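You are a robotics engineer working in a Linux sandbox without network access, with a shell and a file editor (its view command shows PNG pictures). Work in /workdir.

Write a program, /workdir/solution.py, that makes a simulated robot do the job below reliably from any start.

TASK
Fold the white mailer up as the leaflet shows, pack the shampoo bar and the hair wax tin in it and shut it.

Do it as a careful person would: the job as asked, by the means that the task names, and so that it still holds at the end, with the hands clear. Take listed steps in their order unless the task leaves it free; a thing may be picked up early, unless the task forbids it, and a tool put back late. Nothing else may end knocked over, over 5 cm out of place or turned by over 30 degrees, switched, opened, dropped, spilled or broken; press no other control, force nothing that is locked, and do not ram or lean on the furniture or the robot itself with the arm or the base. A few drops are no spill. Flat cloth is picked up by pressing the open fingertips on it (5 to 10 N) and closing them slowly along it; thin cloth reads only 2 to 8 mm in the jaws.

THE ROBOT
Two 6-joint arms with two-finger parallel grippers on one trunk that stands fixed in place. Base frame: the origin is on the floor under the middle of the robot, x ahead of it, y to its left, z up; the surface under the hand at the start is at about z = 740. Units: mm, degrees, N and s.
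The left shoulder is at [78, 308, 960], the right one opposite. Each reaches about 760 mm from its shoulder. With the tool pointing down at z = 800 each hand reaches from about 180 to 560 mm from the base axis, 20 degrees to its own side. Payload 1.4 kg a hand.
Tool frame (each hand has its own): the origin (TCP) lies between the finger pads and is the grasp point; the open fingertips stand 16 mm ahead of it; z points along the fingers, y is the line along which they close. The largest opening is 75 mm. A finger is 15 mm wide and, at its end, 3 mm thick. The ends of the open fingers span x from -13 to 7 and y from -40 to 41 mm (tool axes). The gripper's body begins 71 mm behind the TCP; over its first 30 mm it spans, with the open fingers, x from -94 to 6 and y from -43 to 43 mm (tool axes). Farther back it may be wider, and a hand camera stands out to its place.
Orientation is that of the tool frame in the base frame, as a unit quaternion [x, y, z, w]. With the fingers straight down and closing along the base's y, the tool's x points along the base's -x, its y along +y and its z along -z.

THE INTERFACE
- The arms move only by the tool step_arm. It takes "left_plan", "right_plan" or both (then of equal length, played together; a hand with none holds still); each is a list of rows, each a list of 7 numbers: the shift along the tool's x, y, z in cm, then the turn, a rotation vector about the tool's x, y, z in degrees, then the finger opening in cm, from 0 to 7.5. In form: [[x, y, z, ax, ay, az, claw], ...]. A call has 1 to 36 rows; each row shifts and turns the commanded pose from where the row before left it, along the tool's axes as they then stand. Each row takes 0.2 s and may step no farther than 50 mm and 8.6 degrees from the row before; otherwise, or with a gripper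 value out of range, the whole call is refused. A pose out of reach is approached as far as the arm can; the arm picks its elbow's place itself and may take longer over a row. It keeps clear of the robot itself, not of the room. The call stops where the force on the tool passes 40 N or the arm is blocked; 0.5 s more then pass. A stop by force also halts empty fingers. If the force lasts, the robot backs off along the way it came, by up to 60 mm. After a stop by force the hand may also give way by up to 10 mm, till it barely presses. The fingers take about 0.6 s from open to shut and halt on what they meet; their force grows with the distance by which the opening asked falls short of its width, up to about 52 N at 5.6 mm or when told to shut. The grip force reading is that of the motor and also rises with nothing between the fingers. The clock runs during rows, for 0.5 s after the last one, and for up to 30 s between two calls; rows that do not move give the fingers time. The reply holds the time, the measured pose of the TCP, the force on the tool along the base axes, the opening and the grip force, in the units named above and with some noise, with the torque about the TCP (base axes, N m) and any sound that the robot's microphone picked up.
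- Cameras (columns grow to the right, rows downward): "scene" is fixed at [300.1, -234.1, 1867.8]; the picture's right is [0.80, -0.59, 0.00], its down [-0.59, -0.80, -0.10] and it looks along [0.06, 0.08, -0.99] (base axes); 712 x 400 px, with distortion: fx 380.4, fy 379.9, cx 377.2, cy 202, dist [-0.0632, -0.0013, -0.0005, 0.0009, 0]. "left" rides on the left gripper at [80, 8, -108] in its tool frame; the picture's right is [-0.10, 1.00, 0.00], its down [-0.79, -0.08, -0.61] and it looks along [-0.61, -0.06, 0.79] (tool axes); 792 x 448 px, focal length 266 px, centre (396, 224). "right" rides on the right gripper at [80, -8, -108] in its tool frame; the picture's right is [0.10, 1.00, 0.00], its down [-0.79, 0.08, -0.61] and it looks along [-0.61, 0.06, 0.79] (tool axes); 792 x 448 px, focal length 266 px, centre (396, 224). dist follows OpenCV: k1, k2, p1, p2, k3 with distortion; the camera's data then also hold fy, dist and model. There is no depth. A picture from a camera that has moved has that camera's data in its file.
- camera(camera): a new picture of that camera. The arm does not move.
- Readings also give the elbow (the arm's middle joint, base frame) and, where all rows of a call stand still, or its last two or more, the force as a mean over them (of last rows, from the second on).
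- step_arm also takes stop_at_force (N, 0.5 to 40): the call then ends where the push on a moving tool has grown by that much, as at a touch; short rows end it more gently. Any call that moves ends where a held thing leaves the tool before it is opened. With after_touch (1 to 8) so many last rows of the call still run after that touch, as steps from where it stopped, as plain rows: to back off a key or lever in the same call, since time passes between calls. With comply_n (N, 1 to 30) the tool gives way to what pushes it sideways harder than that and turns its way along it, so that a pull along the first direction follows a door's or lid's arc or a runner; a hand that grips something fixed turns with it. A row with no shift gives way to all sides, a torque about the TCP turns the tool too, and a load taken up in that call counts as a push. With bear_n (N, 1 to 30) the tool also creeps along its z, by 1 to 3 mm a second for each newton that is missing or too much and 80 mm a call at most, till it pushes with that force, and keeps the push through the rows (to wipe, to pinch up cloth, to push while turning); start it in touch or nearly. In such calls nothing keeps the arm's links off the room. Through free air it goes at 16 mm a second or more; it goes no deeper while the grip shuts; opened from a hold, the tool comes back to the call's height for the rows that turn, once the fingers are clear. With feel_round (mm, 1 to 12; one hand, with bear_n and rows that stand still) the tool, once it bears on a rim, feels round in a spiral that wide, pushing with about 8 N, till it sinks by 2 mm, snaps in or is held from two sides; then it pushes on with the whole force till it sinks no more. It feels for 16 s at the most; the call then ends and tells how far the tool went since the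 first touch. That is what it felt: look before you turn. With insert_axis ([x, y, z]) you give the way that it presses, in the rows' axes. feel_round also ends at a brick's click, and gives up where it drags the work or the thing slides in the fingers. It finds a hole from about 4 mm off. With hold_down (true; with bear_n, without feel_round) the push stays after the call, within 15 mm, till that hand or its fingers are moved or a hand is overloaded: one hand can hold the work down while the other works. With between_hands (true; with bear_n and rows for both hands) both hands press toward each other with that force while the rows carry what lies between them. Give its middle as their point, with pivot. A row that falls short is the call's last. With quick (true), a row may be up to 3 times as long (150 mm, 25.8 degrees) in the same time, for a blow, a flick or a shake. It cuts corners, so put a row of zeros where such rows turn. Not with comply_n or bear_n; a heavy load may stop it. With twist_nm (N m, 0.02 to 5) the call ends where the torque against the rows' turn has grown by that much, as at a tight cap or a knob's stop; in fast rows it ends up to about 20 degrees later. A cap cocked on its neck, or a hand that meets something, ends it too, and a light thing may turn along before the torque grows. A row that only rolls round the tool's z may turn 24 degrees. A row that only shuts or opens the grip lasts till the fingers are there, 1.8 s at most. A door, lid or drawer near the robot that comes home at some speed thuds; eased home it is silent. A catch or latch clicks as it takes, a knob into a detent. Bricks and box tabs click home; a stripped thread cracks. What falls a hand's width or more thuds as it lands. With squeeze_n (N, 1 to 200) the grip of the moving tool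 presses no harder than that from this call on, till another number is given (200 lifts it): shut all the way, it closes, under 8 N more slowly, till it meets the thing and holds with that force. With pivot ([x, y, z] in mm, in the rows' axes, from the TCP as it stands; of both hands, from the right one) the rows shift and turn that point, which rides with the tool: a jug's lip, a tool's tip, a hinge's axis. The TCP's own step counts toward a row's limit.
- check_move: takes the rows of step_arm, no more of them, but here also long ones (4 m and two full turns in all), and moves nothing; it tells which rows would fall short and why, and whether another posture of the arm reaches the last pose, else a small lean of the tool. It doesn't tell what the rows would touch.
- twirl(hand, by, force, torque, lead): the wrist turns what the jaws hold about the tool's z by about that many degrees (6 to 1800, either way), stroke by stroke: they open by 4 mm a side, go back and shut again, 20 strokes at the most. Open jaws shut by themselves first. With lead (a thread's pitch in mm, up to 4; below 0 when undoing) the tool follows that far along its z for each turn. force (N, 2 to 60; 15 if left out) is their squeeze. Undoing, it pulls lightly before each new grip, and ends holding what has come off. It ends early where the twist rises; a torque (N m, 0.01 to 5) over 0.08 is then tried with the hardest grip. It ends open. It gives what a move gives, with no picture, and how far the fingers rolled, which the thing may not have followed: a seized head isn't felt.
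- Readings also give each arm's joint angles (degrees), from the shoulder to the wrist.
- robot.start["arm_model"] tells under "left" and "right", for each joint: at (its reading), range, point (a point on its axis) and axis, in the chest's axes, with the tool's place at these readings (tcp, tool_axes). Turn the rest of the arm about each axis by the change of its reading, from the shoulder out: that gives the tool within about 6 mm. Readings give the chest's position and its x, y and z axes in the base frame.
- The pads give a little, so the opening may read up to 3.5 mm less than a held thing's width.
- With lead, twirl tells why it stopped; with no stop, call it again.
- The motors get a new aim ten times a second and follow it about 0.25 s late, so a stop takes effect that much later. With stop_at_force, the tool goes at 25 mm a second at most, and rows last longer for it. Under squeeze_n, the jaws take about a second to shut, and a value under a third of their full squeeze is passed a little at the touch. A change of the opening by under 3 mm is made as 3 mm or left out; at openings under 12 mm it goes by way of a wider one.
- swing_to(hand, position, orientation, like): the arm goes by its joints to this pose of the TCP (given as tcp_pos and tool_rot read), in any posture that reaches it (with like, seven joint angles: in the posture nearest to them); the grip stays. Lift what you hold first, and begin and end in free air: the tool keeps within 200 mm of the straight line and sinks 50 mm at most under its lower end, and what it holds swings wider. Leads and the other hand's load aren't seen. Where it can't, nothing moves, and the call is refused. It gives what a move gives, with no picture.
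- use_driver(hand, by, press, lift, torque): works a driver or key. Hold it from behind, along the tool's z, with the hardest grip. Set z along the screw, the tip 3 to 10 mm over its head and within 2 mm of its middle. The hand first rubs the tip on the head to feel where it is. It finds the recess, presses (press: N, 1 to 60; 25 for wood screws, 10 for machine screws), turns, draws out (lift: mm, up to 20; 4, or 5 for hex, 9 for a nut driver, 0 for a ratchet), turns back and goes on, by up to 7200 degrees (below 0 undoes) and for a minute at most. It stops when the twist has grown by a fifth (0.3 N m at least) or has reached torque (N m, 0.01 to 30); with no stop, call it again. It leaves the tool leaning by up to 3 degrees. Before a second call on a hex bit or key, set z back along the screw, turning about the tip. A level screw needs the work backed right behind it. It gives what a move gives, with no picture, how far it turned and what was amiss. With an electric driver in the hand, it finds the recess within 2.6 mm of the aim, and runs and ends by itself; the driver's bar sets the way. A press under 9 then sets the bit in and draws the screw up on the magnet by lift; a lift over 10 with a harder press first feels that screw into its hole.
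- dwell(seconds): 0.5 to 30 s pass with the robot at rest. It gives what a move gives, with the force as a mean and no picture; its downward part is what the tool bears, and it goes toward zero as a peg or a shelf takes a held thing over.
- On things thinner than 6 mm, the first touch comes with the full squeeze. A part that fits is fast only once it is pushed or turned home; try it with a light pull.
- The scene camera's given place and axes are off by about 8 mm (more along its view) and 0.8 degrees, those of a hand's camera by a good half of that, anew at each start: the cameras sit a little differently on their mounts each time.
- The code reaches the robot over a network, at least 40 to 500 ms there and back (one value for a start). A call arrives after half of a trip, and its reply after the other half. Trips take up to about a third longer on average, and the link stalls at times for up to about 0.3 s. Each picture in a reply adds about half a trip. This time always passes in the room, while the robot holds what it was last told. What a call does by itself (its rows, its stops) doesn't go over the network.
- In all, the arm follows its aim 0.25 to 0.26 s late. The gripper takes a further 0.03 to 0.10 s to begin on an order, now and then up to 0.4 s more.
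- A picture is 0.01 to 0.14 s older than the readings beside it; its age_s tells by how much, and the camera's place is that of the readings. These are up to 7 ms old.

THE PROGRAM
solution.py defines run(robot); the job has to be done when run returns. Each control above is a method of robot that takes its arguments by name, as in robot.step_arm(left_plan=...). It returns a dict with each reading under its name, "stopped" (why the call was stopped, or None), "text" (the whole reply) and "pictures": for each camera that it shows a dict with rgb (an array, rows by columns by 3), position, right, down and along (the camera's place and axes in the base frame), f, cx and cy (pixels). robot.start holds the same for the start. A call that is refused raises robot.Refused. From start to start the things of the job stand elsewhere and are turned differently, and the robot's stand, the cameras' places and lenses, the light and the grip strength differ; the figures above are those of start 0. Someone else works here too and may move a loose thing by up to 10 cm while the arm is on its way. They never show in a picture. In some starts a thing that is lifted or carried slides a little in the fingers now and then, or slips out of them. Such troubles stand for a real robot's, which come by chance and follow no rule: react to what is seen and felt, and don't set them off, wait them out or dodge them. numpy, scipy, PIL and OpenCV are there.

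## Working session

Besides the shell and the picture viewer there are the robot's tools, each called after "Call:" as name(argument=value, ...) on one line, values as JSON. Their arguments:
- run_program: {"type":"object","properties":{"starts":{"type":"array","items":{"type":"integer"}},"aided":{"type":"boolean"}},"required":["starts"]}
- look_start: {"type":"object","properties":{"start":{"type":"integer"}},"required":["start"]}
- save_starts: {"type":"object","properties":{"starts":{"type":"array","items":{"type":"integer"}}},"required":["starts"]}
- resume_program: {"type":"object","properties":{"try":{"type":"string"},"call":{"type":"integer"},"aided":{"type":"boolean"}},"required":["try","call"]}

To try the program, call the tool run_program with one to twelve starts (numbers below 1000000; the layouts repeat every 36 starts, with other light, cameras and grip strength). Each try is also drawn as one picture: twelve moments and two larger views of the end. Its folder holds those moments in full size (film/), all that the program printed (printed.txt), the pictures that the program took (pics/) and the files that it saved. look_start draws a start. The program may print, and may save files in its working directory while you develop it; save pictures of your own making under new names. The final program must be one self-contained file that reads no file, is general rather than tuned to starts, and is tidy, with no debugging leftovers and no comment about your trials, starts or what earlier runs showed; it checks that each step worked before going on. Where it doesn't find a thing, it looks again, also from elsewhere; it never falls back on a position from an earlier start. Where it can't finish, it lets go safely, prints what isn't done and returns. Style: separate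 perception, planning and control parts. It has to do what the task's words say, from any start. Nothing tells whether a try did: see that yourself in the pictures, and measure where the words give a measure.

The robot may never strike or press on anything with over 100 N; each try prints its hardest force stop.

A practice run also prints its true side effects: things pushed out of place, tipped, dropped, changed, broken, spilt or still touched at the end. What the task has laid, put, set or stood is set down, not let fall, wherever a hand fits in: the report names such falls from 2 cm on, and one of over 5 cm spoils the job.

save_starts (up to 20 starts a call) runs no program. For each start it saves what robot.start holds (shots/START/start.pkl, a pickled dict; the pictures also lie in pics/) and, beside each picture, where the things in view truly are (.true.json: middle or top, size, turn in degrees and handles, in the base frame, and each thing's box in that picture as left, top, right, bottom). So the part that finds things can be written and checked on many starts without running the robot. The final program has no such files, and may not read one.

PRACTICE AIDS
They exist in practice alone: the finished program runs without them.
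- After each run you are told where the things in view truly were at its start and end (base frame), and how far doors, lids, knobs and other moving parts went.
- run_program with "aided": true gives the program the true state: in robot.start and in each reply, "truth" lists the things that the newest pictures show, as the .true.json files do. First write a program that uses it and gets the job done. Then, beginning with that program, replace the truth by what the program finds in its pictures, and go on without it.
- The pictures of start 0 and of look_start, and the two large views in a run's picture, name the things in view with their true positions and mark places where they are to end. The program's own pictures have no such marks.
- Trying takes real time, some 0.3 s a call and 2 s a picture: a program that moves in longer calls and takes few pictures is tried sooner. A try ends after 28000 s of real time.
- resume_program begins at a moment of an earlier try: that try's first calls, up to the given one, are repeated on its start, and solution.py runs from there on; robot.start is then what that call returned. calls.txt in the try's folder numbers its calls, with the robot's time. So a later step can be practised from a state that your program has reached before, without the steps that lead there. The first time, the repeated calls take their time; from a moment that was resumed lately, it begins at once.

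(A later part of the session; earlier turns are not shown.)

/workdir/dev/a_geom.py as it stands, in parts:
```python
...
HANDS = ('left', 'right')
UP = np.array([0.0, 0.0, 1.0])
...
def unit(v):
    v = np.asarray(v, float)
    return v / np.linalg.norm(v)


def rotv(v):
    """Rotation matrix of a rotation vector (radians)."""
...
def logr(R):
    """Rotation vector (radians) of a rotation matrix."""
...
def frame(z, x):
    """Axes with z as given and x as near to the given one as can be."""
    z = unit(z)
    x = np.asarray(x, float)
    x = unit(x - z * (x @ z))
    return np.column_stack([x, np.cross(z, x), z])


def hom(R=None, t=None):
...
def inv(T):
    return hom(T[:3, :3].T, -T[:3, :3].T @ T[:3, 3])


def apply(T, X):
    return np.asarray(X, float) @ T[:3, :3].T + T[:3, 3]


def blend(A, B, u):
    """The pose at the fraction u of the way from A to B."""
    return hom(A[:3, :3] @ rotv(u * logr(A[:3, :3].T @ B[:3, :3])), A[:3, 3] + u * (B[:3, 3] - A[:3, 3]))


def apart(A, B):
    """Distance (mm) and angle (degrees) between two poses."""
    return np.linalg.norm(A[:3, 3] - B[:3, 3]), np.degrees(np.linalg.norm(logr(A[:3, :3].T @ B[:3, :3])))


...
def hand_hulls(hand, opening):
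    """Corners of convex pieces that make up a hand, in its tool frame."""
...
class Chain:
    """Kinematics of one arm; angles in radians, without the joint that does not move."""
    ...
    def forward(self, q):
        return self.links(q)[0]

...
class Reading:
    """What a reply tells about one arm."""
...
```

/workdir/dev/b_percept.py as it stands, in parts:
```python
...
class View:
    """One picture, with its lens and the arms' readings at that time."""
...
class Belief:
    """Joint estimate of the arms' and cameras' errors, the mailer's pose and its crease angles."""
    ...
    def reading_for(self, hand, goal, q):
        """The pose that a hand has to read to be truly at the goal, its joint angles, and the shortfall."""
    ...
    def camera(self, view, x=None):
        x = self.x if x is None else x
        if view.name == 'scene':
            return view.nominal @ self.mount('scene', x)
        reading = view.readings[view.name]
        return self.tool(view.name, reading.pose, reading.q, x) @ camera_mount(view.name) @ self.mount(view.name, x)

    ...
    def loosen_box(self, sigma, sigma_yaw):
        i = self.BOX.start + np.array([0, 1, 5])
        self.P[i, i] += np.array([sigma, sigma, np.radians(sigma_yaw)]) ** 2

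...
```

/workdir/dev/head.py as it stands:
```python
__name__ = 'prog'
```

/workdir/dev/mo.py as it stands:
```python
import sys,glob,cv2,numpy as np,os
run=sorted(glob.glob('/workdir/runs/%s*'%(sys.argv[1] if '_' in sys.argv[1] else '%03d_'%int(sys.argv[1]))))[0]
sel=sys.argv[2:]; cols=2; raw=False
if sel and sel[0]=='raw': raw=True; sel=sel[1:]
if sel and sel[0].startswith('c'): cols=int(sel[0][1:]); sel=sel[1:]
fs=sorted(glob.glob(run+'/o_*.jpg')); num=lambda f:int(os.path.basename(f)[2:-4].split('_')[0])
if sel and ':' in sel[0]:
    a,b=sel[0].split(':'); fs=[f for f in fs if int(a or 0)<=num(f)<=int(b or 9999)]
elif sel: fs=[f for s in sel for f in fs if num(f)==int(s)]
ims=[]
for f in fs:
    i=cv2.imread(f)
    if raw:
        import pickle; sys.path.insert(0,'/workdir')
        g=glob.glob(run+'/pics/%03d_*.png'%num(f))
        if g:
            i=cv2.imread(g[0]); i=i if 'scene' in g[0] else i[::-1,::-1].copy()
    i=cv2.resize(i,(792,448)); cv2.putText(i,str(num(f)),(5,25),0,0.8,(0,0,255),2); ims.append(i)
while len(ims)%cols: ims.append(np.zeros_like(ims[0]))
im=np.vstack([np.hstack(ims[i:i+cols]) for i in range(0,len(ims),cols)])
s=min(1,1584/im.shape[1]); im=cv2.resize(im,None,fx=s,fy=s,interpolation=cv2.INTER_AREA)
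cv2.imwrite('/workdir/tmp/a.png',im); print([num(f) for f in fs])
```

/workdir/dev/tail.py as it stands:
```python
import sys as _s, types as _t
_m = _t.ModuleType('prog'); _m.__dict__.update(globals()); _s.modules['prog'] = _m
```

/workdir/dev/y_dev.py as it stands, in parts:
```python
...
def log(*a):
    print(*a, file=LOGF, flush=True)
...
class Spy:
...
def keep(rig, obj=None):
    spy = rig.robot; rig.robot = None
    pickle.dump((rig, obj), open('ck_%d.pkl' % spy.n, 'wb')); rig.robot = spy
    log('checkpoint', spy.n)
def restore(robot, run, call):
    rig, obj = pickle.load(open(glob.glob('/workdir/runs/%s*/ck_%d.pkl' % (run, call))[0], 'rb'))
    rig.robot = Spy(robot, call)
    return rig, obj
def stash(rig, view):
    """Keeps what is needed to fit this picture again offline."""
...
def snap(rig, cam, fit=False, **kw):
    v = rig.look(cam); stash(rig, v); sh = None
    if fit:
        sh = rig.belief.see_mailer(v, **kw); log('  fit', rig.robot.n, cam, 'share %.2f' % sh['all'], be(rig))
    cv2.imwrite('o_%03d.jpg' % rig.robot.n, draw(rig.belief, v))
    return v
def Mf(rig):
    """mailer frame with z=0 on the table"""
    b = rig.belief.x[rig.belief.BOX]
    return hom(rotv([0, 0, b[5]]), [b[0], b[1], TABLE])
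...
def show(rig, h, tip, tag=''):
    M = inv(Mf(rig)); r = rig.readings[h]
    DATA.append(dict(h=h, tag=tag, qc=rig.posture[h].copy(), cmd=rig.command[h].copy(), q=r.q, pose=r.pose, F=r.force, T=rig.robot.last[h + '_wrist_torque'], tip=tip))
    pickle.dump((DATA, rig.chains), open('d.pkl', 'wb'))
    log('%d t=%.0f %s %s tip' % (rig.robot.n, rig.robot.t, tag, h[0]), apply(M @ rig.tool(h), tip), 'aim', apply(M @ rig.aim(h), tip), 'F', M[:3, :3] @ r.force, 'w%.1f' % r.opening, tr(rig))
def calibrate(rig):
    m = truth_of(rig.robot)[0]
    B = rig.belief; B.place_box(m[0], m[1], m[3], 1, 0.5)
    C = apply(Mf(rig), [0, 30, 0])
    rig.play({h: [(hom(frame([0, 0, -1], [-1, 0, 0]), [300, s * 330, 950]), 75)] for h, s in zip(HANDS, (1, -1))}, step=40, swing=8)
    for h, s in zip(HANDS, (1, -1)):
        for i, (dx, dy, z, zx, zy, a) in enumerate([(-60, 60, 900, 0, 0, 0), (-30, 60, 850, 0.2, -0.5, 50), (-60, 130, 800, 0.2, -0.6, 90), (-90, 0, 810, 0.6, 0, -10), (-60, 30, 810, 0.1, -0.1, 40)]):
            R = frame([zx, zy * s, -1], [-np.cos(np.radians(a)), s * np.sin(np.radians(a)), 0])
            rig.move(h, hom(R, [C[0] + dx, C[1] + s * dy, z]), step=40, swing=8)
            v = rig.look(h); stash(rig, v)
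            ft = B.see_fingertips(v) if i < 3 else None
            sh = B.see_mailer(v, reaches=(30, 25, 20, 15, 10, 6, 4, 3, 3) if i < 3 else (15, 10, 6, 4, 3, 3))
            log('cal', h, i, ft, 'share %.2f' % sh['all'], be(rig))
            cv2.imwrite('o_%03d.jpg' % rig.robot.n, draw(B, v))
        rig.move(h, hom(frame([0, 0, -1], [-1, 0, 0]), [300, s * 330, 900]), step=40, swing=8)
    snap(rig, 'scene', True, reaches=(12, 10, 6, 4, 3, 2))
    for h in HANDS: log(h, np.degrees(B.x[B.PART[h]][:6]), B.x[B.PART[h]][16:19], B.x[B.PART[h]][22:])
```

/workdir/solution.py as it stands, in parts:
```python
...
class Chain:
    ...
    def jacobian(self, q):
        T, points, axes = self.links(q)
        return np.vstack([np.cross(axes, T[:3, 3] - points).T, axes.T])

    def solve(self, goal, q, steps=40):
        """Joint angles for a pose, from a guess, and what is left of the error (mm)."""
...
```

View /workdir/tmp/a.png

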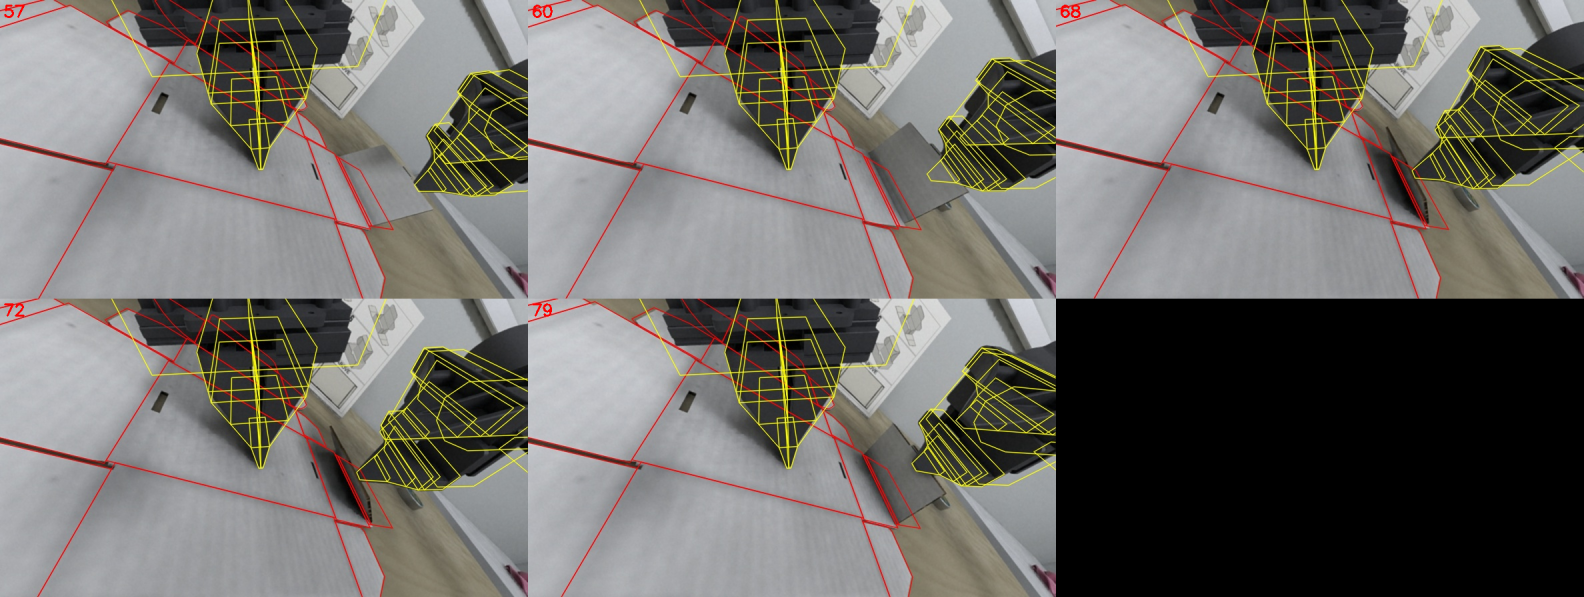

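```bash
cd /workdir && cat > tmp/an3.py <<'EOF'
import sys,glob; sys.path.insert(0,'/workdir')
from solution import *
np.set_printoptions(precision=2)
A=[];b=[]
for f in sorted(glob.glob('runs/01[3-6]*/d.pkl')):
  D,ch=pickle.load(open(f,'rb'))
  for d in D:
    c=ch[d['h']]; q,_=c.solve(d['pose'],d['q'],100); qc,_=c.solve(d['cmd'],d['qc'],100)
    if np.linalg.norm(d['pose'][:3,3]-d['cmd'][:3,3])<12: continue
    J=c.jacobian(q); J[:3]/=1000; tau=-(J[:3].T@d['F']+J[3:].T@np.array(d['T']))
    A.append(qc-q); b.append(tau)
    if d['tag'] in('press','wait') or len(A)%5==0: print(d['h'][0],d['tag'],np.degrees(qc-q),tau,d['F'],d['T'])
A=np.array(A);b=np.array(b)
for j in range(6): 
    k=A[:,j]@b[:,j]/(A[:,j]@A[:,j]); print(j,k,b[:,j]@b[:,j]/(A[:,j]@b[:,j]),np.std(b[:,j]-k*A[:,j]),np.std(b[:,j]))
EOF
python3 tmp/an3.py
```

```text
l press [-0.42  1.24  0.36 -0.99  1.61 -1.65] [ 0.56  2.12  0.69 -0.07  0.43 -0.1 ] [-0.8  2.3  7.8] [0.01, 0.01, 0.02]
l press [-0.12  2.1   0.52 -1.26  3.89 -2.1 ] [ 0.4   2.99  0.64 -0.26  0.95 -0.22] [-2.3  2.5 11.7] [-0.03, 0.03, 0.05]
l press [-0.36  0.99  0.46  0.19  1.91 -1.72] [ 0.1   2.41  0.91  0.12  0.64 -0.29] [-1.1  0.8  8.3] [0.03, 0.06, 0.14]
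l press [-0.13  1.87  0.71  0.04  4.18 -2.  ] [ 0.48  3.4   0.52 -0.16  0.95 -0.18] [-2.9  4.  13. ] [-0.01, 0.01, 0.05]
l press [-0.08  2.84  0.45  0.95  6.14 -2.72] [ 0.71  4.41  1.03  0.14  1.18 -0.24] [-2.8  4.6 15.9] [-0.03, -0.08, 0.08]
r push [ 0.82 -0.36 -0.36  0.28 -2.43  0.29] [ 1.11 -0.01  0.5   0.39 -0.53  0.16] [ 2.6 -2.2 -0.9] [-0.03, 0.04, 0.05]
r push [ 0.79 -0.61 -0.53  0.7  -2.42  0.37] [ 1.01 -0.41 -0.19  0.1  -0.58  0.23] [ 0.9 -2.8 -1.4] [-0.02, -0.09, 0.06]
l press [-0.24  2.42 -0.07  1.02  6.95 -3.46] [ 0.57  3.71  0.4  -0.04  1.54 -0.31] [-3.3  4.1 16.7] [0.01, -0.09, 0.07]
r push [ 1.1  -0.59 -0.29  0.72 -2.51  0.3 ] [ 1.73 -0.    0.67  0.5  -0.72  0.24] [ 3.3 -4.  -1.2] [0.05, 0.09, 0.08]
r fold [-0.94  1.04 -0.2   1.08  4.6  -1.82] [-2.46  1.68 -0.51 -0.8   1.36 -0.27] [-6.6  2.6  6.5] [-0.08, -0.13, -0.05]
r wait [-1.32  2.7  -0.11  0.06  8.18 -2.85] [-2.08  3.11  0.69 -0.51  1.62 -0.29] [-4.7  3.   9.8] [-0.17, -0.24, -0.01]
r wait [-1.27  2.65 -0.1   0.09  8.34 -2.8 ] [-2.19  3.51  1.01 -0.42  1.78 -0.31] [-4.5  3.6 10.7] [-0.15, -0.28, -0.04]
r wait [-1.25  2.62 -0.03  0.02  8.35 -2.76] [-1.96  3.27  0.85 -0.48  1.65 -0.31] [-4.3  2.9 10.2] [-0.18, -0.22, 0.0]
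0 83.73135953852928 97.55279136967287 0.5229604369567155 1.3398557561528612
1 78.86479955336056 85.28622341883718 0.4794497544631703 1.6217250047943008
2 18.997654977553594 657.2258675734197 0.6696046415839623 0.6991501365873118
3 15.064203393475431 64.79258022823632 0.42910311858934974 0.4959171973194064
4 12.440252231121988 12.91831160271045 0.183448578039971 0.9421950980412601
5 7.013508568048343 10.139710797554761 0.08529405726814346 0.23179983427244433
```

```bash
cd /workdir && cat > dev/d_control.py <<'EOF'

# ---------------------------------------------------------------- control

class Rig:
    """The arms and cameras, moved and read in true poses."""
    STIFFNESS = 1000 * np.array([80, 80, 80, 11, 11.5, 10])

    def __init__(self, robot):
        self.robot = robot
        self.chains = {h: Chain(robot.start, h) for h in HANDS}
        self.belief = Belief(self.chains)
        self.take(robot.start)
        self.command, self.posture, self.aims = {}, {}, {}
        for hand in HANDS:
            self.start_over(hand, min(75.0, self.readings[hand].opening))

    def take(self, reply):
        self.readings = {h: Reading(reply, h) for h in HANDS}

    def start_over(self, hand, opening):
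        """Takes the place where a hand has stopped as its command."""
        self.command[hand], self.posture[hand] = self.readings[hand].pose, self.readings[hand].q
        self.aims[hand] = Aim(self.tool(hand), opening)

    def tool(self, hand):
        """Where the hand is."""
        return self.belief.tool(hand, self.readings[hand].pose, self.readings[hand].q)

    def look(self, camera):
        return View(camera, self.robot.camera(camera=camera)['pictures'][camera], self.readings)

    def command_for(self, hand, aim, q):
        """The pose to ask of the soft joints for an aim and its load, and the joint angles at the aim."""
        chain = self.chains[hand]
        pose, q, _ = self.belief.reading_for(hand, aim.pose, q)
        if aim.load.any():
            give = chain.jacobian(q).T @ aim.load / self.STIFFNESS
            pose = chain.forward(q + give) @ inv(chain.forward(q)) @ pose
        return pose, q

    def rows(self, paths, step, swing):
        """Cuts paths of equal length into short steps: for each hand a list of (row, aim, command, joint angles)."""
        rows = {h: [(None, self.aims[h], self.command[h], self.posture[h])] for h in paths}
        for goals in zip(*paths.values()):
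            legs = {h: (rows[h][-1][1], goal) for h, goal in zip(paths, goals)}
            n = 1
            for h, (_, goal) in legs.items():
                span = apart(rows[h][-1][2], self.command_for(h, goal, rows[h][-1][3])[0])
                n = max(n, int(np.ceil(span[0] / step)), int(np.ceil(span[1] / swing)))
            for h, (begin, goal) in legs.items():
                for u in np.arange(1, n + 1) / n:
                    aim = begin.toward(goal, u)
                    command, q = self.command_for(h, aim, rows[h][-1][3])
                    D = inv(rows[h][-1][2]) @ command
                    spin = logr(D[:3, :3])
                    spin *= min(1, np.radians(8.5) / (np.linalg.norm(spin) + 1e-12))
                    shift = D[:3, 3] * min(1, 49 / (np.linalg.norm(D[:3, 3]) + 1e-12))
                    row = [*shift / 10, *np.degrees(spin), np.clip(aim.opening, 0, 75) / 10]
                    rows[h].append(([float(v) for v in row], aim, rows[h][-1][2] @ hom(rotv(spin), shift), q))
        return {h: r[1:] for h, r in rows.items()}

    def play(self, paths, step=20.0, swing=6.0, rest=0, **options):
        """Takes the hands through lists of aims of equal length; tells whether they got through."""
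        rows = self.rows(paths, step, swing)
        for r in rows.values():
            r += [([0.0] * 6 + r[-1][0][6:], *r[-1][1:])] * rest
        for i in range(0, len(next(iter(rows.values()))), 36):
            reply = self.robot.step_arm(**{h + '_plan': [r[0] for r in rows[h][i:i + 36]] for h in rows}, **options)
            self.take(reply)
            for h in rows:
                _, self.aims[h], self.command[h], self.posture[h] = rows[h][i:i + 36][-1]
            if reply['stopped'] or 'short' in reply['text']:
                for h in rows:
                    self.start_over(h, self.aims[h].opening)
                return False
        return True

    def move(self, hand, *aims, **options):
        return self.play({hand: aims}, **options)
EOF
cat > dev/c_plan.py <<'EOF'

# ---------------------------------------------------------------- planning

class Aim:
    """Where a hand is to be, how wide, and the load that it is to put on what it touches (N, N mm at the TCP)."""

    def __init__(self, pose, opening, load=None):
        self.pose, self.opening = pose, opening
        self.load = np.zeros(6) if load is None else load

    def toward(self, other, u):
        return Aim(blend(self.pose, other.pose, u), self.opening + u * (other.opening - self.opening),
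                   self.load + u * (other.load - self.load))

    def shifted(self, by):
        return Aim(hom(t=by) @ self.pose, self.opening, self.load)

    def opened(self, opening):
        return Aim(self.pose, opening, self.load)

    def pushing(self, force, tip=(3, 0, 16)):
        return Aim(self.pose, self.opening, np.r_[force, np.cross(self.pose[:3, :3] @ tip, force)])

    def within(self, T):
        """This aim, given in the frame T, in the frame that T is given in."""
        return Aim(T @ self.pose, self.opening, (self.load.reshape(2, 3) @ T[:3, :3].T).ravel())


def tip_at(R, point, opening=0.0, tip=(3, 0, 16)):
    """The aim that puts a point of the hand, turned by R, at a place."""
    return Aim(hom(R, np.asarray(point, float) - R @ np.asarray(tip, float)), opening)


def leaning(toward, degrees):
    """Direction of fingers that point down and lean with their tips toward a level direction."""
    a = np.radians(degrees)
    return unit([*toward[:2], 0]) * np.sin(a) - UP * np.cos(a)


def pad_frame(normal, along, camera):
    """Tool axes with the pads across the normal, the fingers near 'along' and the camera on the given side."""
    y = unit(normal)
    z = unit(along - y * (y @ along))
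    x = np.cross(y, z)
    return frame(z, x if x @ np.asarray(camera, float) > 0 else -x)
EOF
cat > mk.sh <<'EOF'
#!/bin/sh
cd /workdir; cat dev/head.py dev/a_geom.py dev/b_percept.py dev/c_plan.py dev/d_control.py dev/dbg.py dev/y_dev.py "$@" dev/tail.py > solution.py; python3 -m py_compile solution.py
EOF
python3 - <<'EOF'
s=open('dev/y_dev.py').read()
s=s.replace("apply(M @ rig.aim(h), tip)","apply(M @ rig.aims[h].pose, tip)")
s=s.replace("rig.play({h: [(hom(frame([0, 0, -1], [-1, 0, 0]), [300, s * 330, 950]), 75)] for","rig.play({h: [Aim(hom(frame([0, 0, -1], [-1, 0, 0]), [300, s * 330, 950]), 75)] for")
s=s.replace("rig.move(h, hom(R, [C[0] + dx, C[1] + s * dy, z]), step","rig.move(h, Aim(hom(R, [C[0] + dx, C[1] + s * dy, z]), 75), step")
s=s.replace("rig.move(h, hom(frame([0, 0, -1], [-1, 0, 0]), [300, s * 330, 900]), step","rig.move(h, Aim(hom(frame([0, 0, -1], [-1, 0, 0]), [300, s * 330, 900]), 75), step")
s=s.replace("""    rig.robot = Spy(robot, call)
""","""    rig.robot = Spy(robot, call)
    if not hasattr(rig, 'aims'): rig.aims = {h: Aim(rig.belief.tool(h, rig.command[h], rig.posture[h]), rig.opening[h]) for h in HANDS}
""")
s+='''
from scipy.spatial import ConvexHull
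def hull_points(H, step=4):
    c = ConvexHull(H); P = []
    for t in H[c.simplices]:
        n = int(max(np.linalg.norm(t - np.roll(t, 1, 0), axis=1)) / step) + 1
        for a, b in zip(t, np.roll(t, 1, 0)): P.append(a + np.linspace(0, 1, n + 1)[:, None] * (b - a))
    return np.vstack(P), c.equations
_HC = {}
def hand_model(h, w):
    k = (h, round(w))
    if k not in _HC: _HC[k] = [hull_points(H) for H in hand_hulls(h, w)]
    return _HC[k]
def hand_dist(h, T, w, X):
    Y = apply(inv(T), X)
    d = np.array([(Y @ E[:, :3].T + E[:, 3]).max(1).min() for _, E in hand_model(h, w)])
    return d.min(), int(d.argmin())
def hands_gap(TL, wl, TR, wr):
    a = hand_dist('left', TL, wl, apply(TR, np.vstack([p for p, _ in hand_model('right', wr)])))
    b = hand_dist('right', TR, wr, apply(TL, np.vstack([p for p, _ in hand_model('left', wl)])))
    return round(min(a[0], b[0]), 1), a[1], b[1]
'''
open('dev/y_dev.py','w').write(s)
EOF
cat > dev/e5.py <<'EOF'
def run(robot):
    rig, _ = restore(robot, '010', 24)
    M = Mf(rig); X, Y = np.eye(3)[:2]
    RL = frame(leaning(X, 35), -X)
    hold = tip_at(RL, [-55, 0, 3], 70, (7, 0, 16))
    rig.move('left', hold.shifted([0, 0, 60]).within(M)); rig.move('left', hold.shifted([0, 0, 5]).within(M), step=10)
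    rig.move('left', hold.within(M), hold.pushing([0, 0, -16]).within(M), step=3); show(rig, 'left', (7, 0, 16), 'press')
    # margin probes
    for name, R, w, p0, p1 in [('vert', frame(-UP, -Y), 0, [150, 0, 30], [-40, 0, 30]), ('vertopen', frame(-UP, -Y), 75, [150, 0, 30], [-40, 0, 30]),
                               ('camout35', frame(leaning(-X, 35), X), 0, [100, 0, 20], [-70, 0, 20]), ('side50', frame(leaning(-X, 50), -Y), 0, [80, 0, 20], [-70, 0, 20]),
                               ('front', frame(leaning(Y, 40), -Y), 0, [0, -170, 30], [-50, 0, 30])]:
        rig.move('right', tip_at(R, np.array(p0) + [30, 0, 50], w).within(M), tip_at(R, p0, w).within(M))
        rows = rig.rows({'right': [tip_at(R, p1, w).within(M)]}, 5.6, 6)['right'][:36]
        t = rig.robot.check_move(right_plan=[r[0] for r in rows])['text']
        log(name, t[:600]); log([(i + 1, hands_gap(rig.readings['left'].pose, 70, r[2], w)) for i, r in enumerate(rows) if i % 3 == 0])
    w = 45
    R = pad_frame(Y * np.cos(0.3) + UP * np.sin(0.3), leaning(-X, 25), X); tp = (7, -w / 2 * np.sign(R[1, 1]), 16)
    A = lambda y, z, f=(0, 0, 0), R=R: tip_at(R, [45, y, z], w, tp).pushing(np.array(f, float), tp).within(M)
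    rig.move('right', A(-150, 90), A(-118, 60))
    rig.belief.loosen_box(5, 2)
    snap(rig, 'right', True, reaches=(20, 15, 10, 6, 4, 3)); snap(rig, 'left', True); M = Mf(rig)
    rig.move('right', A(-118, 8), step=10)
    for z in (3, 0, -2):
        rig.move('right', A(-118, z), step=5); show(rig, 'right', tp, 'down')
    keep(rig)
    rig.move('right', A(-112, 0), A(-112, 0, (0, 5, 0)), step=3); show(rig, 'right', tp, 'push')
    for a in (5, 10, 20, 30, 45, 60):
        r = np.radians(a); f = 4 * np.array([0, np.cos(r), -np.sin(r)]) + 2 * np.array([0, np.sin(r), np.cos(r)])
        rig.move('right', A(-51.5 - 60.5 * np.cos(r), 60.5 * np.sin(r), f), step=3); show(rig, 'right', tp, 'arc%d' % a)
    snap(rig, 'left'); snap(rig, 'right')
    keep(rig)
EOF
./mk.sh dev/e5.py
```

```text
(no output)
```

Call:
resume_program(try="010_start23", call=24, aided=true)

```text
start 23: the program ran to its end; ended at 80 s after 29 calls; force stops 0; side effects: order box is still touched; picture: runs/017_start23/film.png
truly, at the start (base frame, mm): white mailer middle [356.0, 61.0, 741.0], turned -75.0 degrees; shampoo bar middle [451.0, 364.0, 750.0], turned 131.0 degrees; white mailer inside top [360.0, 62.0, 743.0], turned -75.0 degrees; hair wax tin middle [496.0, -317.0, 749.0], turned 152.0 degrees; white mailer left inner wall middle [311.0, 236.0, 741.0], turned to -0.0 degrees (shut 90.0, open 0.0); white mailer left wall top middle [319.0, 204.0, 741.0], turned to -0.0 degrees (shut 90.0, open 0.0); white mailer right inner wall middle [402.0, -114.0, 741.0], turned to -0.0 degrees (shut 90.0, open 0.0); white mailer left outer wall middle [328.0, 171.0, 741.0], turned to -0.0 degrees (shut 90.0, open 0.0)
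truly, at the end (base frame, mm): white mailer middle [356.0, 61.0, 741.0], turned -75.0 degrees; shampoo bar middle [451.0, 364.0, 750.0], turned 131.0 degrees; white mailer inside top [360.0, 62.0, 743.0], turned -75.0 degrees; hair wax tin middle [496.0, -317.0, 749.0], turned 152.0 degrees; white mailer left outer wall middle [328.0, 171.0, 741.0], turned to 0.0 degrees (shut 90.0, open 0.0); white mailer left wall top middle [319.0, 204.0, 741.0], turned to -0.0 degrees (shut 90.0, open 0.0); white mailer left front ear middle [253.0, 140.0, 741.0], turned to 0.0 degrees (shut 90.0, open 0.0); white mailer left back ear middle [409.0, 180.0, 741.0], turned to 0.0 degrees (shut 90.0, open 0.0); white mailer front wall middle [277.0, 40.0, 741.0], turned to 0.0 degrees (shut 90.0, open 0.0); white mailer back wall middle [436.0, 82.0, 741.0], turned to 0.0 degrees (shut 90.0, open 0.0); white mailer right front ear middle [304.0, -58.0, 742.0], turned to -0.0 degrees (shut 90.0, open 0.0); white mailer right outer wall middle [385.0, -49.0, 741.0], turned to -0.0 degrees (shut 90.0, open 0.0); white mailer left inner wall middle [311.0, 236.0, 741.0], turned to -0.0 degrees (shut 90.0, open 0.0); white mailer right wall top middle [393.0, -82.0, 741.0], turned to -0.0 degrees (shut 90.0, open 0.0); white mailer right inner wall middle [402.0, -114.0, 741.0], turned to 0.0 degrees (shut 90.0, open 0.0); white mailer right back ear middle [460.0, -18.0, 742.0], turned to -0.0 degrees (shut 90.0, open 0.0)
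truly, parts that move: white mailer left inner wall turns from 90 (shut) to 0 (open) degrees: -0 at the start, -0 to -0 on the way, -0 at the end; white mailer left wall top turns from 90 (shut) to 0 (open) degrees: -0 at the start, -0 to -0 on the way, -0 at the end; white mailer right inner wall turns from 90 (shut) to 0 (open) degrees: -0 at the start, -0 to -0 on the way, 0 at the end; white mailer left outer wall turns from 90 (shut) to 0 (open) degrees: -0 at the start, -0 to -0 on the way, 0 at the end; white mailer left back ear turns from 90 (shut) to 0 (open) degrees: 0 at the start, 0 to 0 on the way, 0 at the end; white mailer left front ear turns from 90 (shut) to 0 (open) degrees: -0 at the start, -0 to -0 on the way, 0 at the end; white mailer left lid wing turns from 90 (shut) to 0 (open) degrees: 0 at the start, 0 to 0 on the way, 0 at the end; white mailer right wall top turns from 90 (shut) to 0 (open) degrees: -0 at the start, -0 to -0 on the way, -0 at the end
```

```bash
cd /workdir && cat runs/017*/log.txt | sed 's/np.float64//g' ; python3 dev/mo.py 17 c2
```

```text
27 t=41 press l tip [-55.9  -2.2   1.2] aim [-55.   0.   3.] F [-2.  -1.2 16.5] w71.9 T[356.0, 61.0, 741.0, -75.0, 0] 
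vert right hand would fall short: row 32, 33, 34 (row 32: the arm would meet the other arm; short by 5.0 mm and 0.0 degrees; no clear posture reaches the last pose from here; it does with the tool turned by [15.0, 4.0, -1.0] degrees about the base axes)
[(1, ((18.1), 3, 10)), (4, ((17.2), 3, 10)), (7, ((13.7), 3, 10)), (10, ((12.3), 3, 10)), (13, ((9.4), 3, 10)), (16, ((5.5), 3, 10)), (19, ((5.6), 3, 10)), (22, ((3.3), 3, 10)), (25, ((-7.3), 10, 10)), (28, ((-16.4), 10, 10)), (31, ((-16.4), 10, 10)), (34, ((-16.7), 11, 10))]
vertopen right hand would fall short: row 32, 33, 34 (row 32: the arm would meet the other arm; short by 5.0 mm and 0.0 degrees; no clear posture reaches the last pose from here; it does with the tool turned by [15.0, 4.0, -1.0] degrees about the base axes)
[(1, ((18.1), 3, 2)), (4, ((17.2), 3, 2)), (7, ((13.7), 3, 2)), (10, ((12.3), 3, 2)), (13, ((9.4), 3, 2)), (16, ((3.7), 3, 2)), (19, ((2.8), 3, 3)), (22, ((-8.0), 10, 4)), (25, ((-16.5), 10, 4)), (28, ((-16.4), 10, 10)), (31, ((-16.4), 10, 10)), (34, ((-16.7), 11, 10))]
camout35 right hand would fall short: row 25, 26, 27, 28, 29, 30, 31 (row 25: the arm would meet the other arm; short by 5.0 mm and 0.0 degrees; no clear posture reaches the last pose from here; it does with the tool turned by [29.0, 8.0, -1.0] degrees about the base axes)
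[(1, ((24.3), 3, 4)), (4, ((12.9), 3, 4)), (7, ((6.7), 3, 4)), (10, ((5.3), 8, 4)), (13, ((4.7), 3, 4)), (16, ((3.1), 8, 3)), (19, ((-6.5), 10, 9)), (22, ((-16.4), 10, 10)), (25, ((-16.5), 10, 10)), (28, ((-22.1), 11, 10)), (31, ((-27.3), 11, 10))]
side50 every row is in reach
[(1, ((86.5), 3, 5)), (4, ((75.0), 3, 5)), (7, ((63.5), 3, 5)), (10, ((52.0), 3, 5)), (13, ((40.4), 3, 10)), (16, ((29.0), 3, 10)), (19, ((17.7), 3, 10)), (22, ((6.3), 3, 10)), (25, ((-1.6), 4, 10))]
front right hand would fall short: row 3, 4, 5, 6, 7, 8, 9, 10, 11, 12, 13, 14, 15, 16, 17, 18, 19, 20, 21, 22, 23, 24, 26 (row 3: the arm would meet the robot's body; short by 5.0 mm and 1.0 degrees; no clear posture reaches the last pose from here; it does with the tool turned by [11.0, 3.0, 9.0] degrees about the base axes)
[(1, ((9.2), 8, 3)), (4, ((7.5), 8, 10)), (7, ((5.3), 8, 10)), (10, ((3.0), 8, 10)), (13, ((1.2), 8, 10)), (16, ((-6.3), 9, 10)), (19, ((-16.5), 10, 10)), (22, ((-16.5), 10, 10)), (25, ((-22.3), 11, 10))]
  fit 39 right share 0.98 B[357.2 60.4 741.5 yaw -75.7 tilt 0.1] 
  fit 40 left share 0.96 B[356.1 60.6 741.4 yaw -75.7 tilt 0.1] 
42 t=67 down r tip [  46.3 -118.8    7.7] aim [  45. -118.    3.] F [ 0.2 -0.5  2.8] w45.6 T[356.0, 61.0, 741.0, -75.0, 0] 
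43 t=68 down r tip [  47.1 -119.4    4.6] aim [  45. -118.    0.] F [ 0.6 -1.8  1.8] w45.6 T[356.0, 61.0, 741.0, -75.0, 0] 
44 t=69 down r tip [  47.4 -118.9    2.5] aim [  45. -118.   -2.] F [ 0.2 -0.6  1.5] w45.6 T[356.0, 61.0, 741.0, -75.0, 0] 
checkpoint 44
45 t=73 push r tip [ 37.8 -80.   17.7] aim [  45. -112.    0.] F [-1.3  3.1 -2.6] w45.6 T[356.0, 61.0, 741.0, -75.0, 0] 
46 t=74 arc5 r tip [ 36.2 -79.2  24.7] aim [  45.  -111.8    5.3] F [-0.3  0.7 -2.2] w45.6 T[356.0, 61.0, 741.0, -75.0, 0] 
47 t=75 arc10 r tip [ 37.5 -78.9  28.4] aim [  45.  -111.1   10.5] F [-0.  -0.2 -2.2] w45.6 T[356.0, 61.0, 741.0, -75.0, 0] 
48 t=76 arc20 r tip [ 38.7 -78.9  37. ] aim [  45.  -108.4   20.7] F [-0.8 -1.  -1.1] w45.6 T[356.0, 61.0, 741.0, -75.0, 0] 
49 t=78 arc30 r tip [ 40.2 -75.7  44.9] aim [  45.  -103.9   30.3] F [ 0.4 -1.  -1.8] w45.6 T[356.0, 61.0, 741.0, -75.0, 0] 
50 t=79 arc45 r tip [ 44.  -71.8  53.3] aim [ 45.  -94.3  42.8] F [-0.2 -1.5 -2.6] w45.6 T[356.0, 61.0, 741.0, -75.0, 0] 
51 t=80 arc60 r tip [ 48.4 -65.2  60.2] aim [ 45.  -81.7  52.4] F [ 0.9 -3.  -0.6] w45.6 T[356.0, 61.0, 741.0, -75.0, 0] 
checkpoint 53
[39, 40, 52, 53]
```

View /workdir/tmp/a.png

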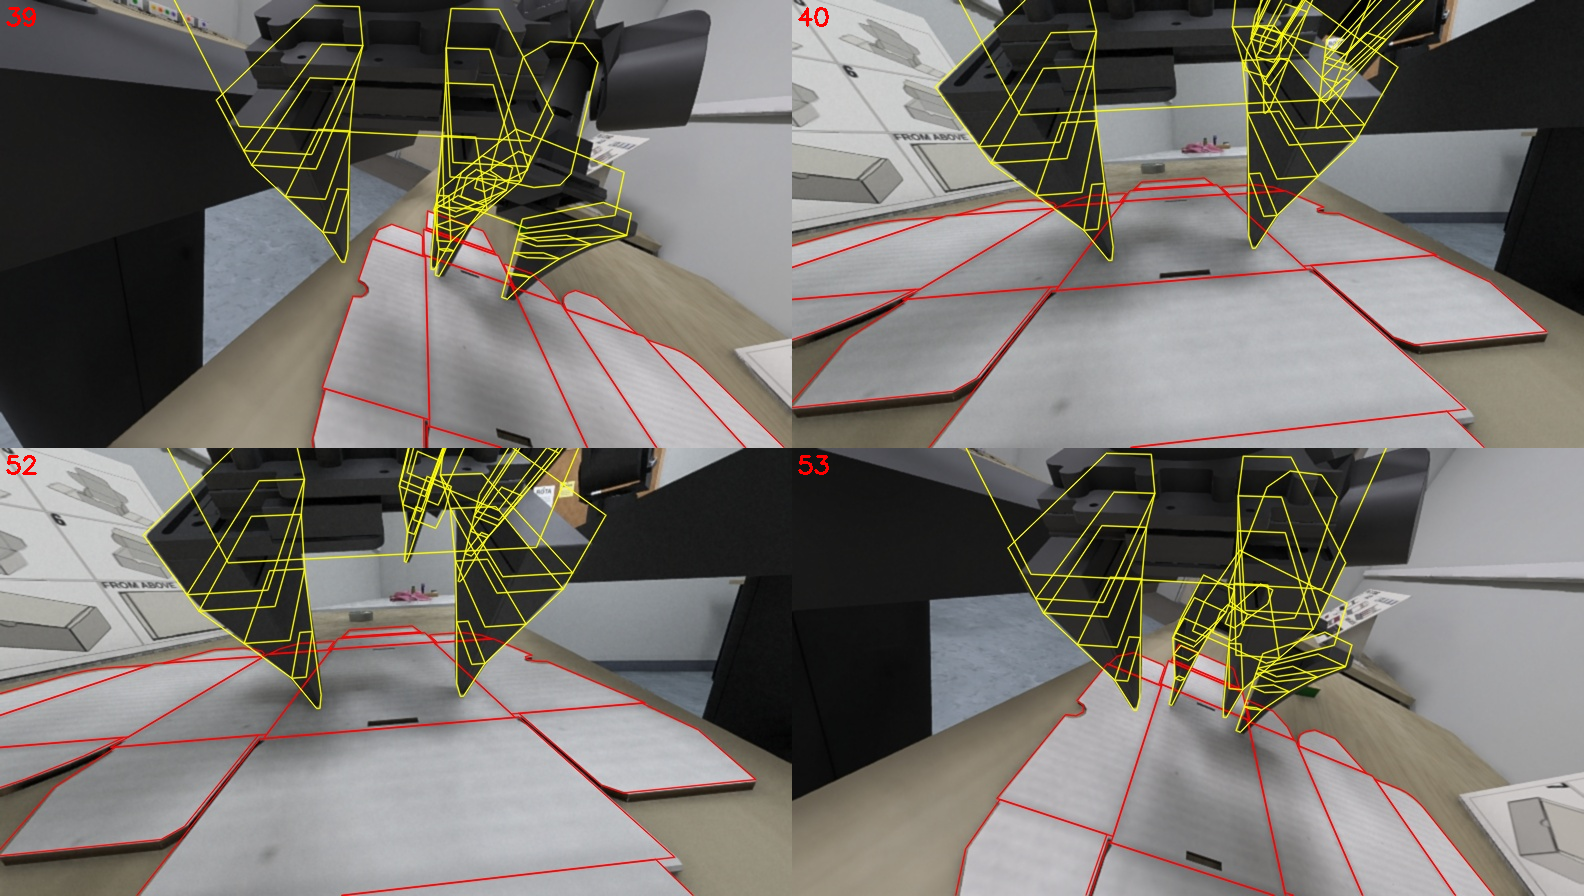

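```bash
cd /workdir && cat > dev/e5.py <<'EOF'
def run(robot):
    rig, _ = restore(robot, '017', 44)
    M = Mf(rig); X, Y = np.eye(3)[:2]
    w = 45
    R = pad_frame(Y * np.cos(0.3) + UP * np.sin(0.3), leaning(-X, 25), X); tp = (7, -w / 2 * np.sign(R[1, 1]), 16)
    A = lambda y, z, f=(0, 0, 0), R=R: tip_at(R, [45, y, z], w, tp).pushing(np.array(f, float), tp).within(M)
    rig.move('right', A(-118, 0, (0, 0, -3.5)), step=3); show(rig, 'right', tp, 'touch')
    for f in ((0, 3, -3), (0, 6, -2.5), (0, 6, -1), (0, 6, 0)):
        rig.move('right', A(-112, 0, f), step=4); show(rig, 'right', tp, 'push')
    for a in (5, 10, 20, 30, 45, 60):
        r = np.radians(a); f = 4 * np.array([0, np.cos(r), -np.sin(r)]) + 2 * np.array([0, np.sin(r), np.cos(r)])
        rig.move('right', A(-51.5 - 60.5 * np.cos(r), 60.5 * np.sin(r), f), step=3); show(rig, 'right', tp, 'arc%d' % a)
    snap(rig, 'left'); snap(rig, 'right')
    keep(rig)
    P = lambda a, rad=45, f=0: A(-51.5 - rad * np.cos(np.radians(a)), rad * np.sin(np.radians(a)), f * np.array([0, np.sin(np.radians(a)), np.cos(np.radians(a))]))
    rig.move('right', P(60, 52, 2), step=4); show(rig, 'right', tp, 'in')
    for top in (70, 90, 110, 125, 140):
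        rig.move('right', *[P(a, 48, 2) for a in range(40, top + 1, 5)], step=4); show(rig, 'right', tp, 'to%d' % top)
        rig.move('right', *[P(a, 45) for a in range(top - 10, max(top - 70, 15), -5)], step=6); show(rig, 'right', tp, ' back')
        if top == 110: snap(rig, 'left'); snap(rig, 'right')
    for s in (2, 5, 20):
        rig.take(rig.robot.dwell(seconds=s)); show(rig, 'right', tp, 'wait')
    snap(rig, 'left'); snap(rig, 'right')
    keep(rig)
EOF
./mk.sh dev/e5.py
```

```text
(no output)
```

Call:
resume_program(try="017_start23", call=44, aided=true)

```text
start 23: the program ran to its end; ended at 163 s after 31 calls; force stops 0; side effects: order box is still touched; picture: runs/018_start23/film.png
truly, at the start (base frame, mm): white mailer middle [356.0, 61.0, 741.0], turned -75.0 degrees; shampoo bar middle [451.0, 364.0, 750.0], turned 131.0 degrees; white mailer inside top [360.0, 62.0, 743.0], turned -75.0 degrees; hair wax tin middle [496.0, -317.0, 749.0], turned 152.0 degrees; white mailer left inner wall middle [311.0, 236.0, 741.0], turned to -0.0 degrees (shut 90.0, open 0.0); white mailer left wall top middle [319.0, 204.0, 741.0], turned to -0.0 degrees (shut 90.0, open 0.0); white mailer right inner wall middle [402.0, -114.0, 741.0], turned to -0.0 degrees (shut 90.0, open 0.0); white mailer left outer wall middle [328.0, 171.0, 741.0], turned to -0.0 degrees (shut 90.0, open 0.0)
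truly, at the end (base frame, mm): white mailer middle [357.0, 61.0, 741.0], turned -75.0 degrees; shampoo bar middle [451.0, 364.0, 750.0], turned 131.0 degrees; white mailer inside top [361.0, 62.0, 743.0], turned -75.0 degrees; hair wax tin middle [496.0, -317.0, 749.0], turned 152.0 degrees; white mailer left outer wall middle [328.0, 171.0, 741.0], turned to 0.0 degrees (shut 90.0, open 0.0); white mailer front wall middle [278.0, 40.0, 742.0], turned to 0.7 degrees (shut 90.0, open 0.0); white mailer right front ear middle [305.0, -59.0, 742.0], turned to -0.0 degrees (shut 90.0, open 0.0); white mailer left wall top middle [319.0, 204.0, 741.0], turned to -0.0 degrees (shut 90.0, open 0.0); white mailer left front ear middle [253.0, 139.0, 742.0], turned to -0.0 degrees (shut 90.0, open 0.0); white mailer left back ear middle [409.0, 180.0, 741.0], turned to 0.0 degrees (shut 90.0, open 0.0); white mailer back wall middle [437.0, 82.0, 741.0], turned to 0.0 degrees (shut 90.0, open 0.0); white mailer right outer wall middle [386.0, -50.0, 741.0], turned to -0.0 degrees (shut 90.0, open 0.0); white mailer left inner wall middle [311.0, 236.0, 741.0], turned to -0.0 degrees (shut 90.0, open 0.0); white mailer right wall top middle [395.0, -82.0, 741.0], turned to -0.0 degrees (shut 90.0, open 0.0); white mailer right inner wall middle [403.0, -114.0, 741.0], turned to 0.0 degrees (shut 90.0, open 0.0); white mailer right back ear middle [461.0, -18.0, 742.0], turned to 0.0 degrees (shut 90.0, open 0.0)
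truly, parts that move: white mailer left inner wall turns from 90 (shut) to 0 (open) degrees: -0 at the start, -0 to -0 on the way, -0 at the end; white mailer left wall top turns from 90 (shut) to 0 (open) degrees: -0 at the start, -0 to -0 on the way, -0 at the end; white mailer right inner wall turns from 90 (shut) to 0 (open) degrees: -0 at the start, -0 to -0 on the way, 0 at the end; white mailer left outer wall turns from 90 (shut) to 0 (open) degrees: -0 at the start, -0 to -0 on the way, 0 at the end; white mailer left back ear turns from 90 (shut) to 0 (open) degrees: 0 at the start, 0 to 0 on the way, 0 at the end; white mailer left front ear turns from 90 (shut) to 0 (open) degrees: -0 at the start, -0 to -0 on the way, -0 at the end; white mailer left lid wing turns from 90 (shut) to 0 (open) degrees: 0 at the start, 0 to 0 on the way, 0 at the end; white mailer right wall top turns from 90 (shut) to 0 (open) degrees: -0 at the start, -0 to -0 on the way, -0 at the end
```

```bash
cd /workdir && cat runs/018*/log.txt ; python3 dev/mo.py 18 c3
```

```text
45 t=70 touch r tip [  48.4 -120.6    1. ] aim [  45. -118.    0.] F [0.1 2.  4. ] w45.3 T[356.0, 61.0, 741.0, -75.0, 0] 
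46 t=73 push r tip [  51.5 -110.4    1.9] aim [  45. -112.    0.] F [ 0.  -2.3  1.8] w45.6 T[356.0, 61.0, 741.0, -75.0, 0] 
47 t=75 push r tip [  51.5 -108.7    2. ] aim [  45. -112.    0.] F [ 1.5 -4.8 -0.9] w45.9 T[357.0, 61.0, 741.0, -75.0, 0] 
48 t=76 push r tip [  51.4 -108.3    2.5] aim [  45. -112.    0.] F [ 0.8 -3.8 -4.1] w45.9 T[357.0, 61.0, 741.0, -75.0, 0] 
49 t=77 push r tip [  51.4 -107.8    2.6] aim [  45. -112.    0.] F [-1.1 -3.4 -3.6] w45.9 T[357.0, 61.0, 741.0, -75.0, 0] 
50 t=78 arc5 r tip [ 40.6 -89.7  20.1] aim [  45.  -111.8    5.3] F [-1.4 -0.5 -3.6] w45.6 T[357.0, 61.0, 741.0, -75.0, 0] front=1
51 t=79 arc10 r tip [ 35.4 -81.5  30.1] aim [  45.  -111.1   10.5] F [-0.3 -0.2 -1.5] w45.6 T[357.0, 61.0, 741.0, -75.0, 0] front=1
52 t=80 arc20 r tip [ 38.4 -79.8  38. ] aim [  45.  -108.4   20.7] F [-0.7  0.1 -4.6] w45.6 T[357.0, 61.0, 741.0, -75.0, 0] front=1
53 t=82 arc30 r tip [ 41.9 -76.5  45.3] aim [  45.  -103.9   30.3] F [-0.3 -0.7 -2. ] w45.6 T[357.0, 61.0, 741.0, -75.0, 0] front=1
54 t=83 arc45 r tip [ 44.1 -70.4  53.8] aim [ 45.  -94.3  42.8] F [ 2.1 -4.8 -0.5] w45.6 T[357.0, 61.0, 741.0, -75.0, 0] front=1
55 t=84 arc60 r tip [ 46.9 -65.3  59.5] aim [ 45.  -81.7  52.4] F [-2.6  0.7 -2.2] w45.6 T[357.0, 61.0, 741.0, -75.0, 0] front=1
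checkpoint 57
58 t=86 in r tip [ 42.6 -64.5  58.4] aim [ 45.  -77.5  45. ] F [ 1.6 -5.1  1.6] w45.6 T[357.0, 61.0, 741.0, -75.0, 0] front=1
59 t=90 to70 r tip [ 42.7 -54.2  58.4] aim [ 45.  -67.9  45.1] F [ 1.2 -2.5 -0.3] w45.6 T[357.0, 61.0, 741.0, -75.0, 0] front=1
60 t=93  back r tip [ 46.8 -94.2  21.8] aim [ 45.  -93.8  15.4] F [0.3 1.7 1.3] w45.6 T[357.0, 61.0, 741.0, -75.0, 0] front=1
61 t=98 to90 r tip [ 44.5 -40.   58.4] aim [ 45.  -51.5  48. ] F [ 5.  -5.8  1.5] w45.6 T[357.0, 61.0, 741.0, -75.0, 0] front=1
62 t=102  back r tip [ 47.  -91.7  23.1] aim [ 45.  -92.3  19. ] F [-1.1  0.7  3.7] w45.6 T[357.0, 61.0, 741.0, -75.0, 0] front=1
63 t=109 to110 r tip [ 47.5 -25.3  52.8] aim [ 45.  -35.1  45.1] F [ 0.7 -2.5  1.6] w45.6 T[357.0, 61.0, 741.0, -75.0, 0] front=1
64 t=113  back r tip [ 47.9 -85.5  33. ] aim [ 45.  -83.3  31.8] F [0.8 0.8 0.4] w45.6 T[357.0, 61.0, 741.0, -75.0, 0] front=1
67 t=120 to125 r tip [ 49.1 -19.5  44. ] aim [ 45.  -24.   39.3] F [ 3.1 -4.4 -0.5] w45.6 T[357.0, 61.0, 741.0, -75.0, 0] front=1
68 t=123  back r tip [ 48.1 -76.6  39.8] aim [ 45. -74.  39.] F [-1.6  2.5 -0.4] w45.6 T[357.0, 61.0, 741.0, -75.0, 0] front=1
69 t=130 to140 r tip [ 49.2 -14.2  33.9] aim [ 45.  -14.7  30.9] F [ 2.6 -7.4  1.3] w45.6 T[357.0, 61.0, 741.0, -75.0, 0] front=1
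70 t=134  back r tip [ 48.3 -65.3  44.1] aim [ 45.  -63.1  43.5] F [-1.3  2.6 -0.3] w45.6 T[357.0, 61.0, 741.0, -75.0, 0] front=1
71 t=136 wait r tip [ 48.2 -65.4  44.2] aim [ 45.  -63.1  43.5] F [-1.   1.7 -1.1] w45.6 T[357.0, 61.0, 741.0, -75.0, 0] front=1
72 t=142 wait r tip [ 48.  -65.6  44.1] aim [ 45.  -63.1  43.5] F [ 0.4  2.3 -0.6] w45.6 T[357.0, 61.0, 741.0, -75.0, 0] front=1
73 t=163 wait r tip [ 47.9 -65.8  44.2] aim [ 45.  -63.1  43.5] F [-0.3  1.1 -1.1] w45.6 T[357.0, 61.0, 741.0, -75.0, 0] front=1
checkpoint 75
[56, 57, 65, 66, 74, 75]
```

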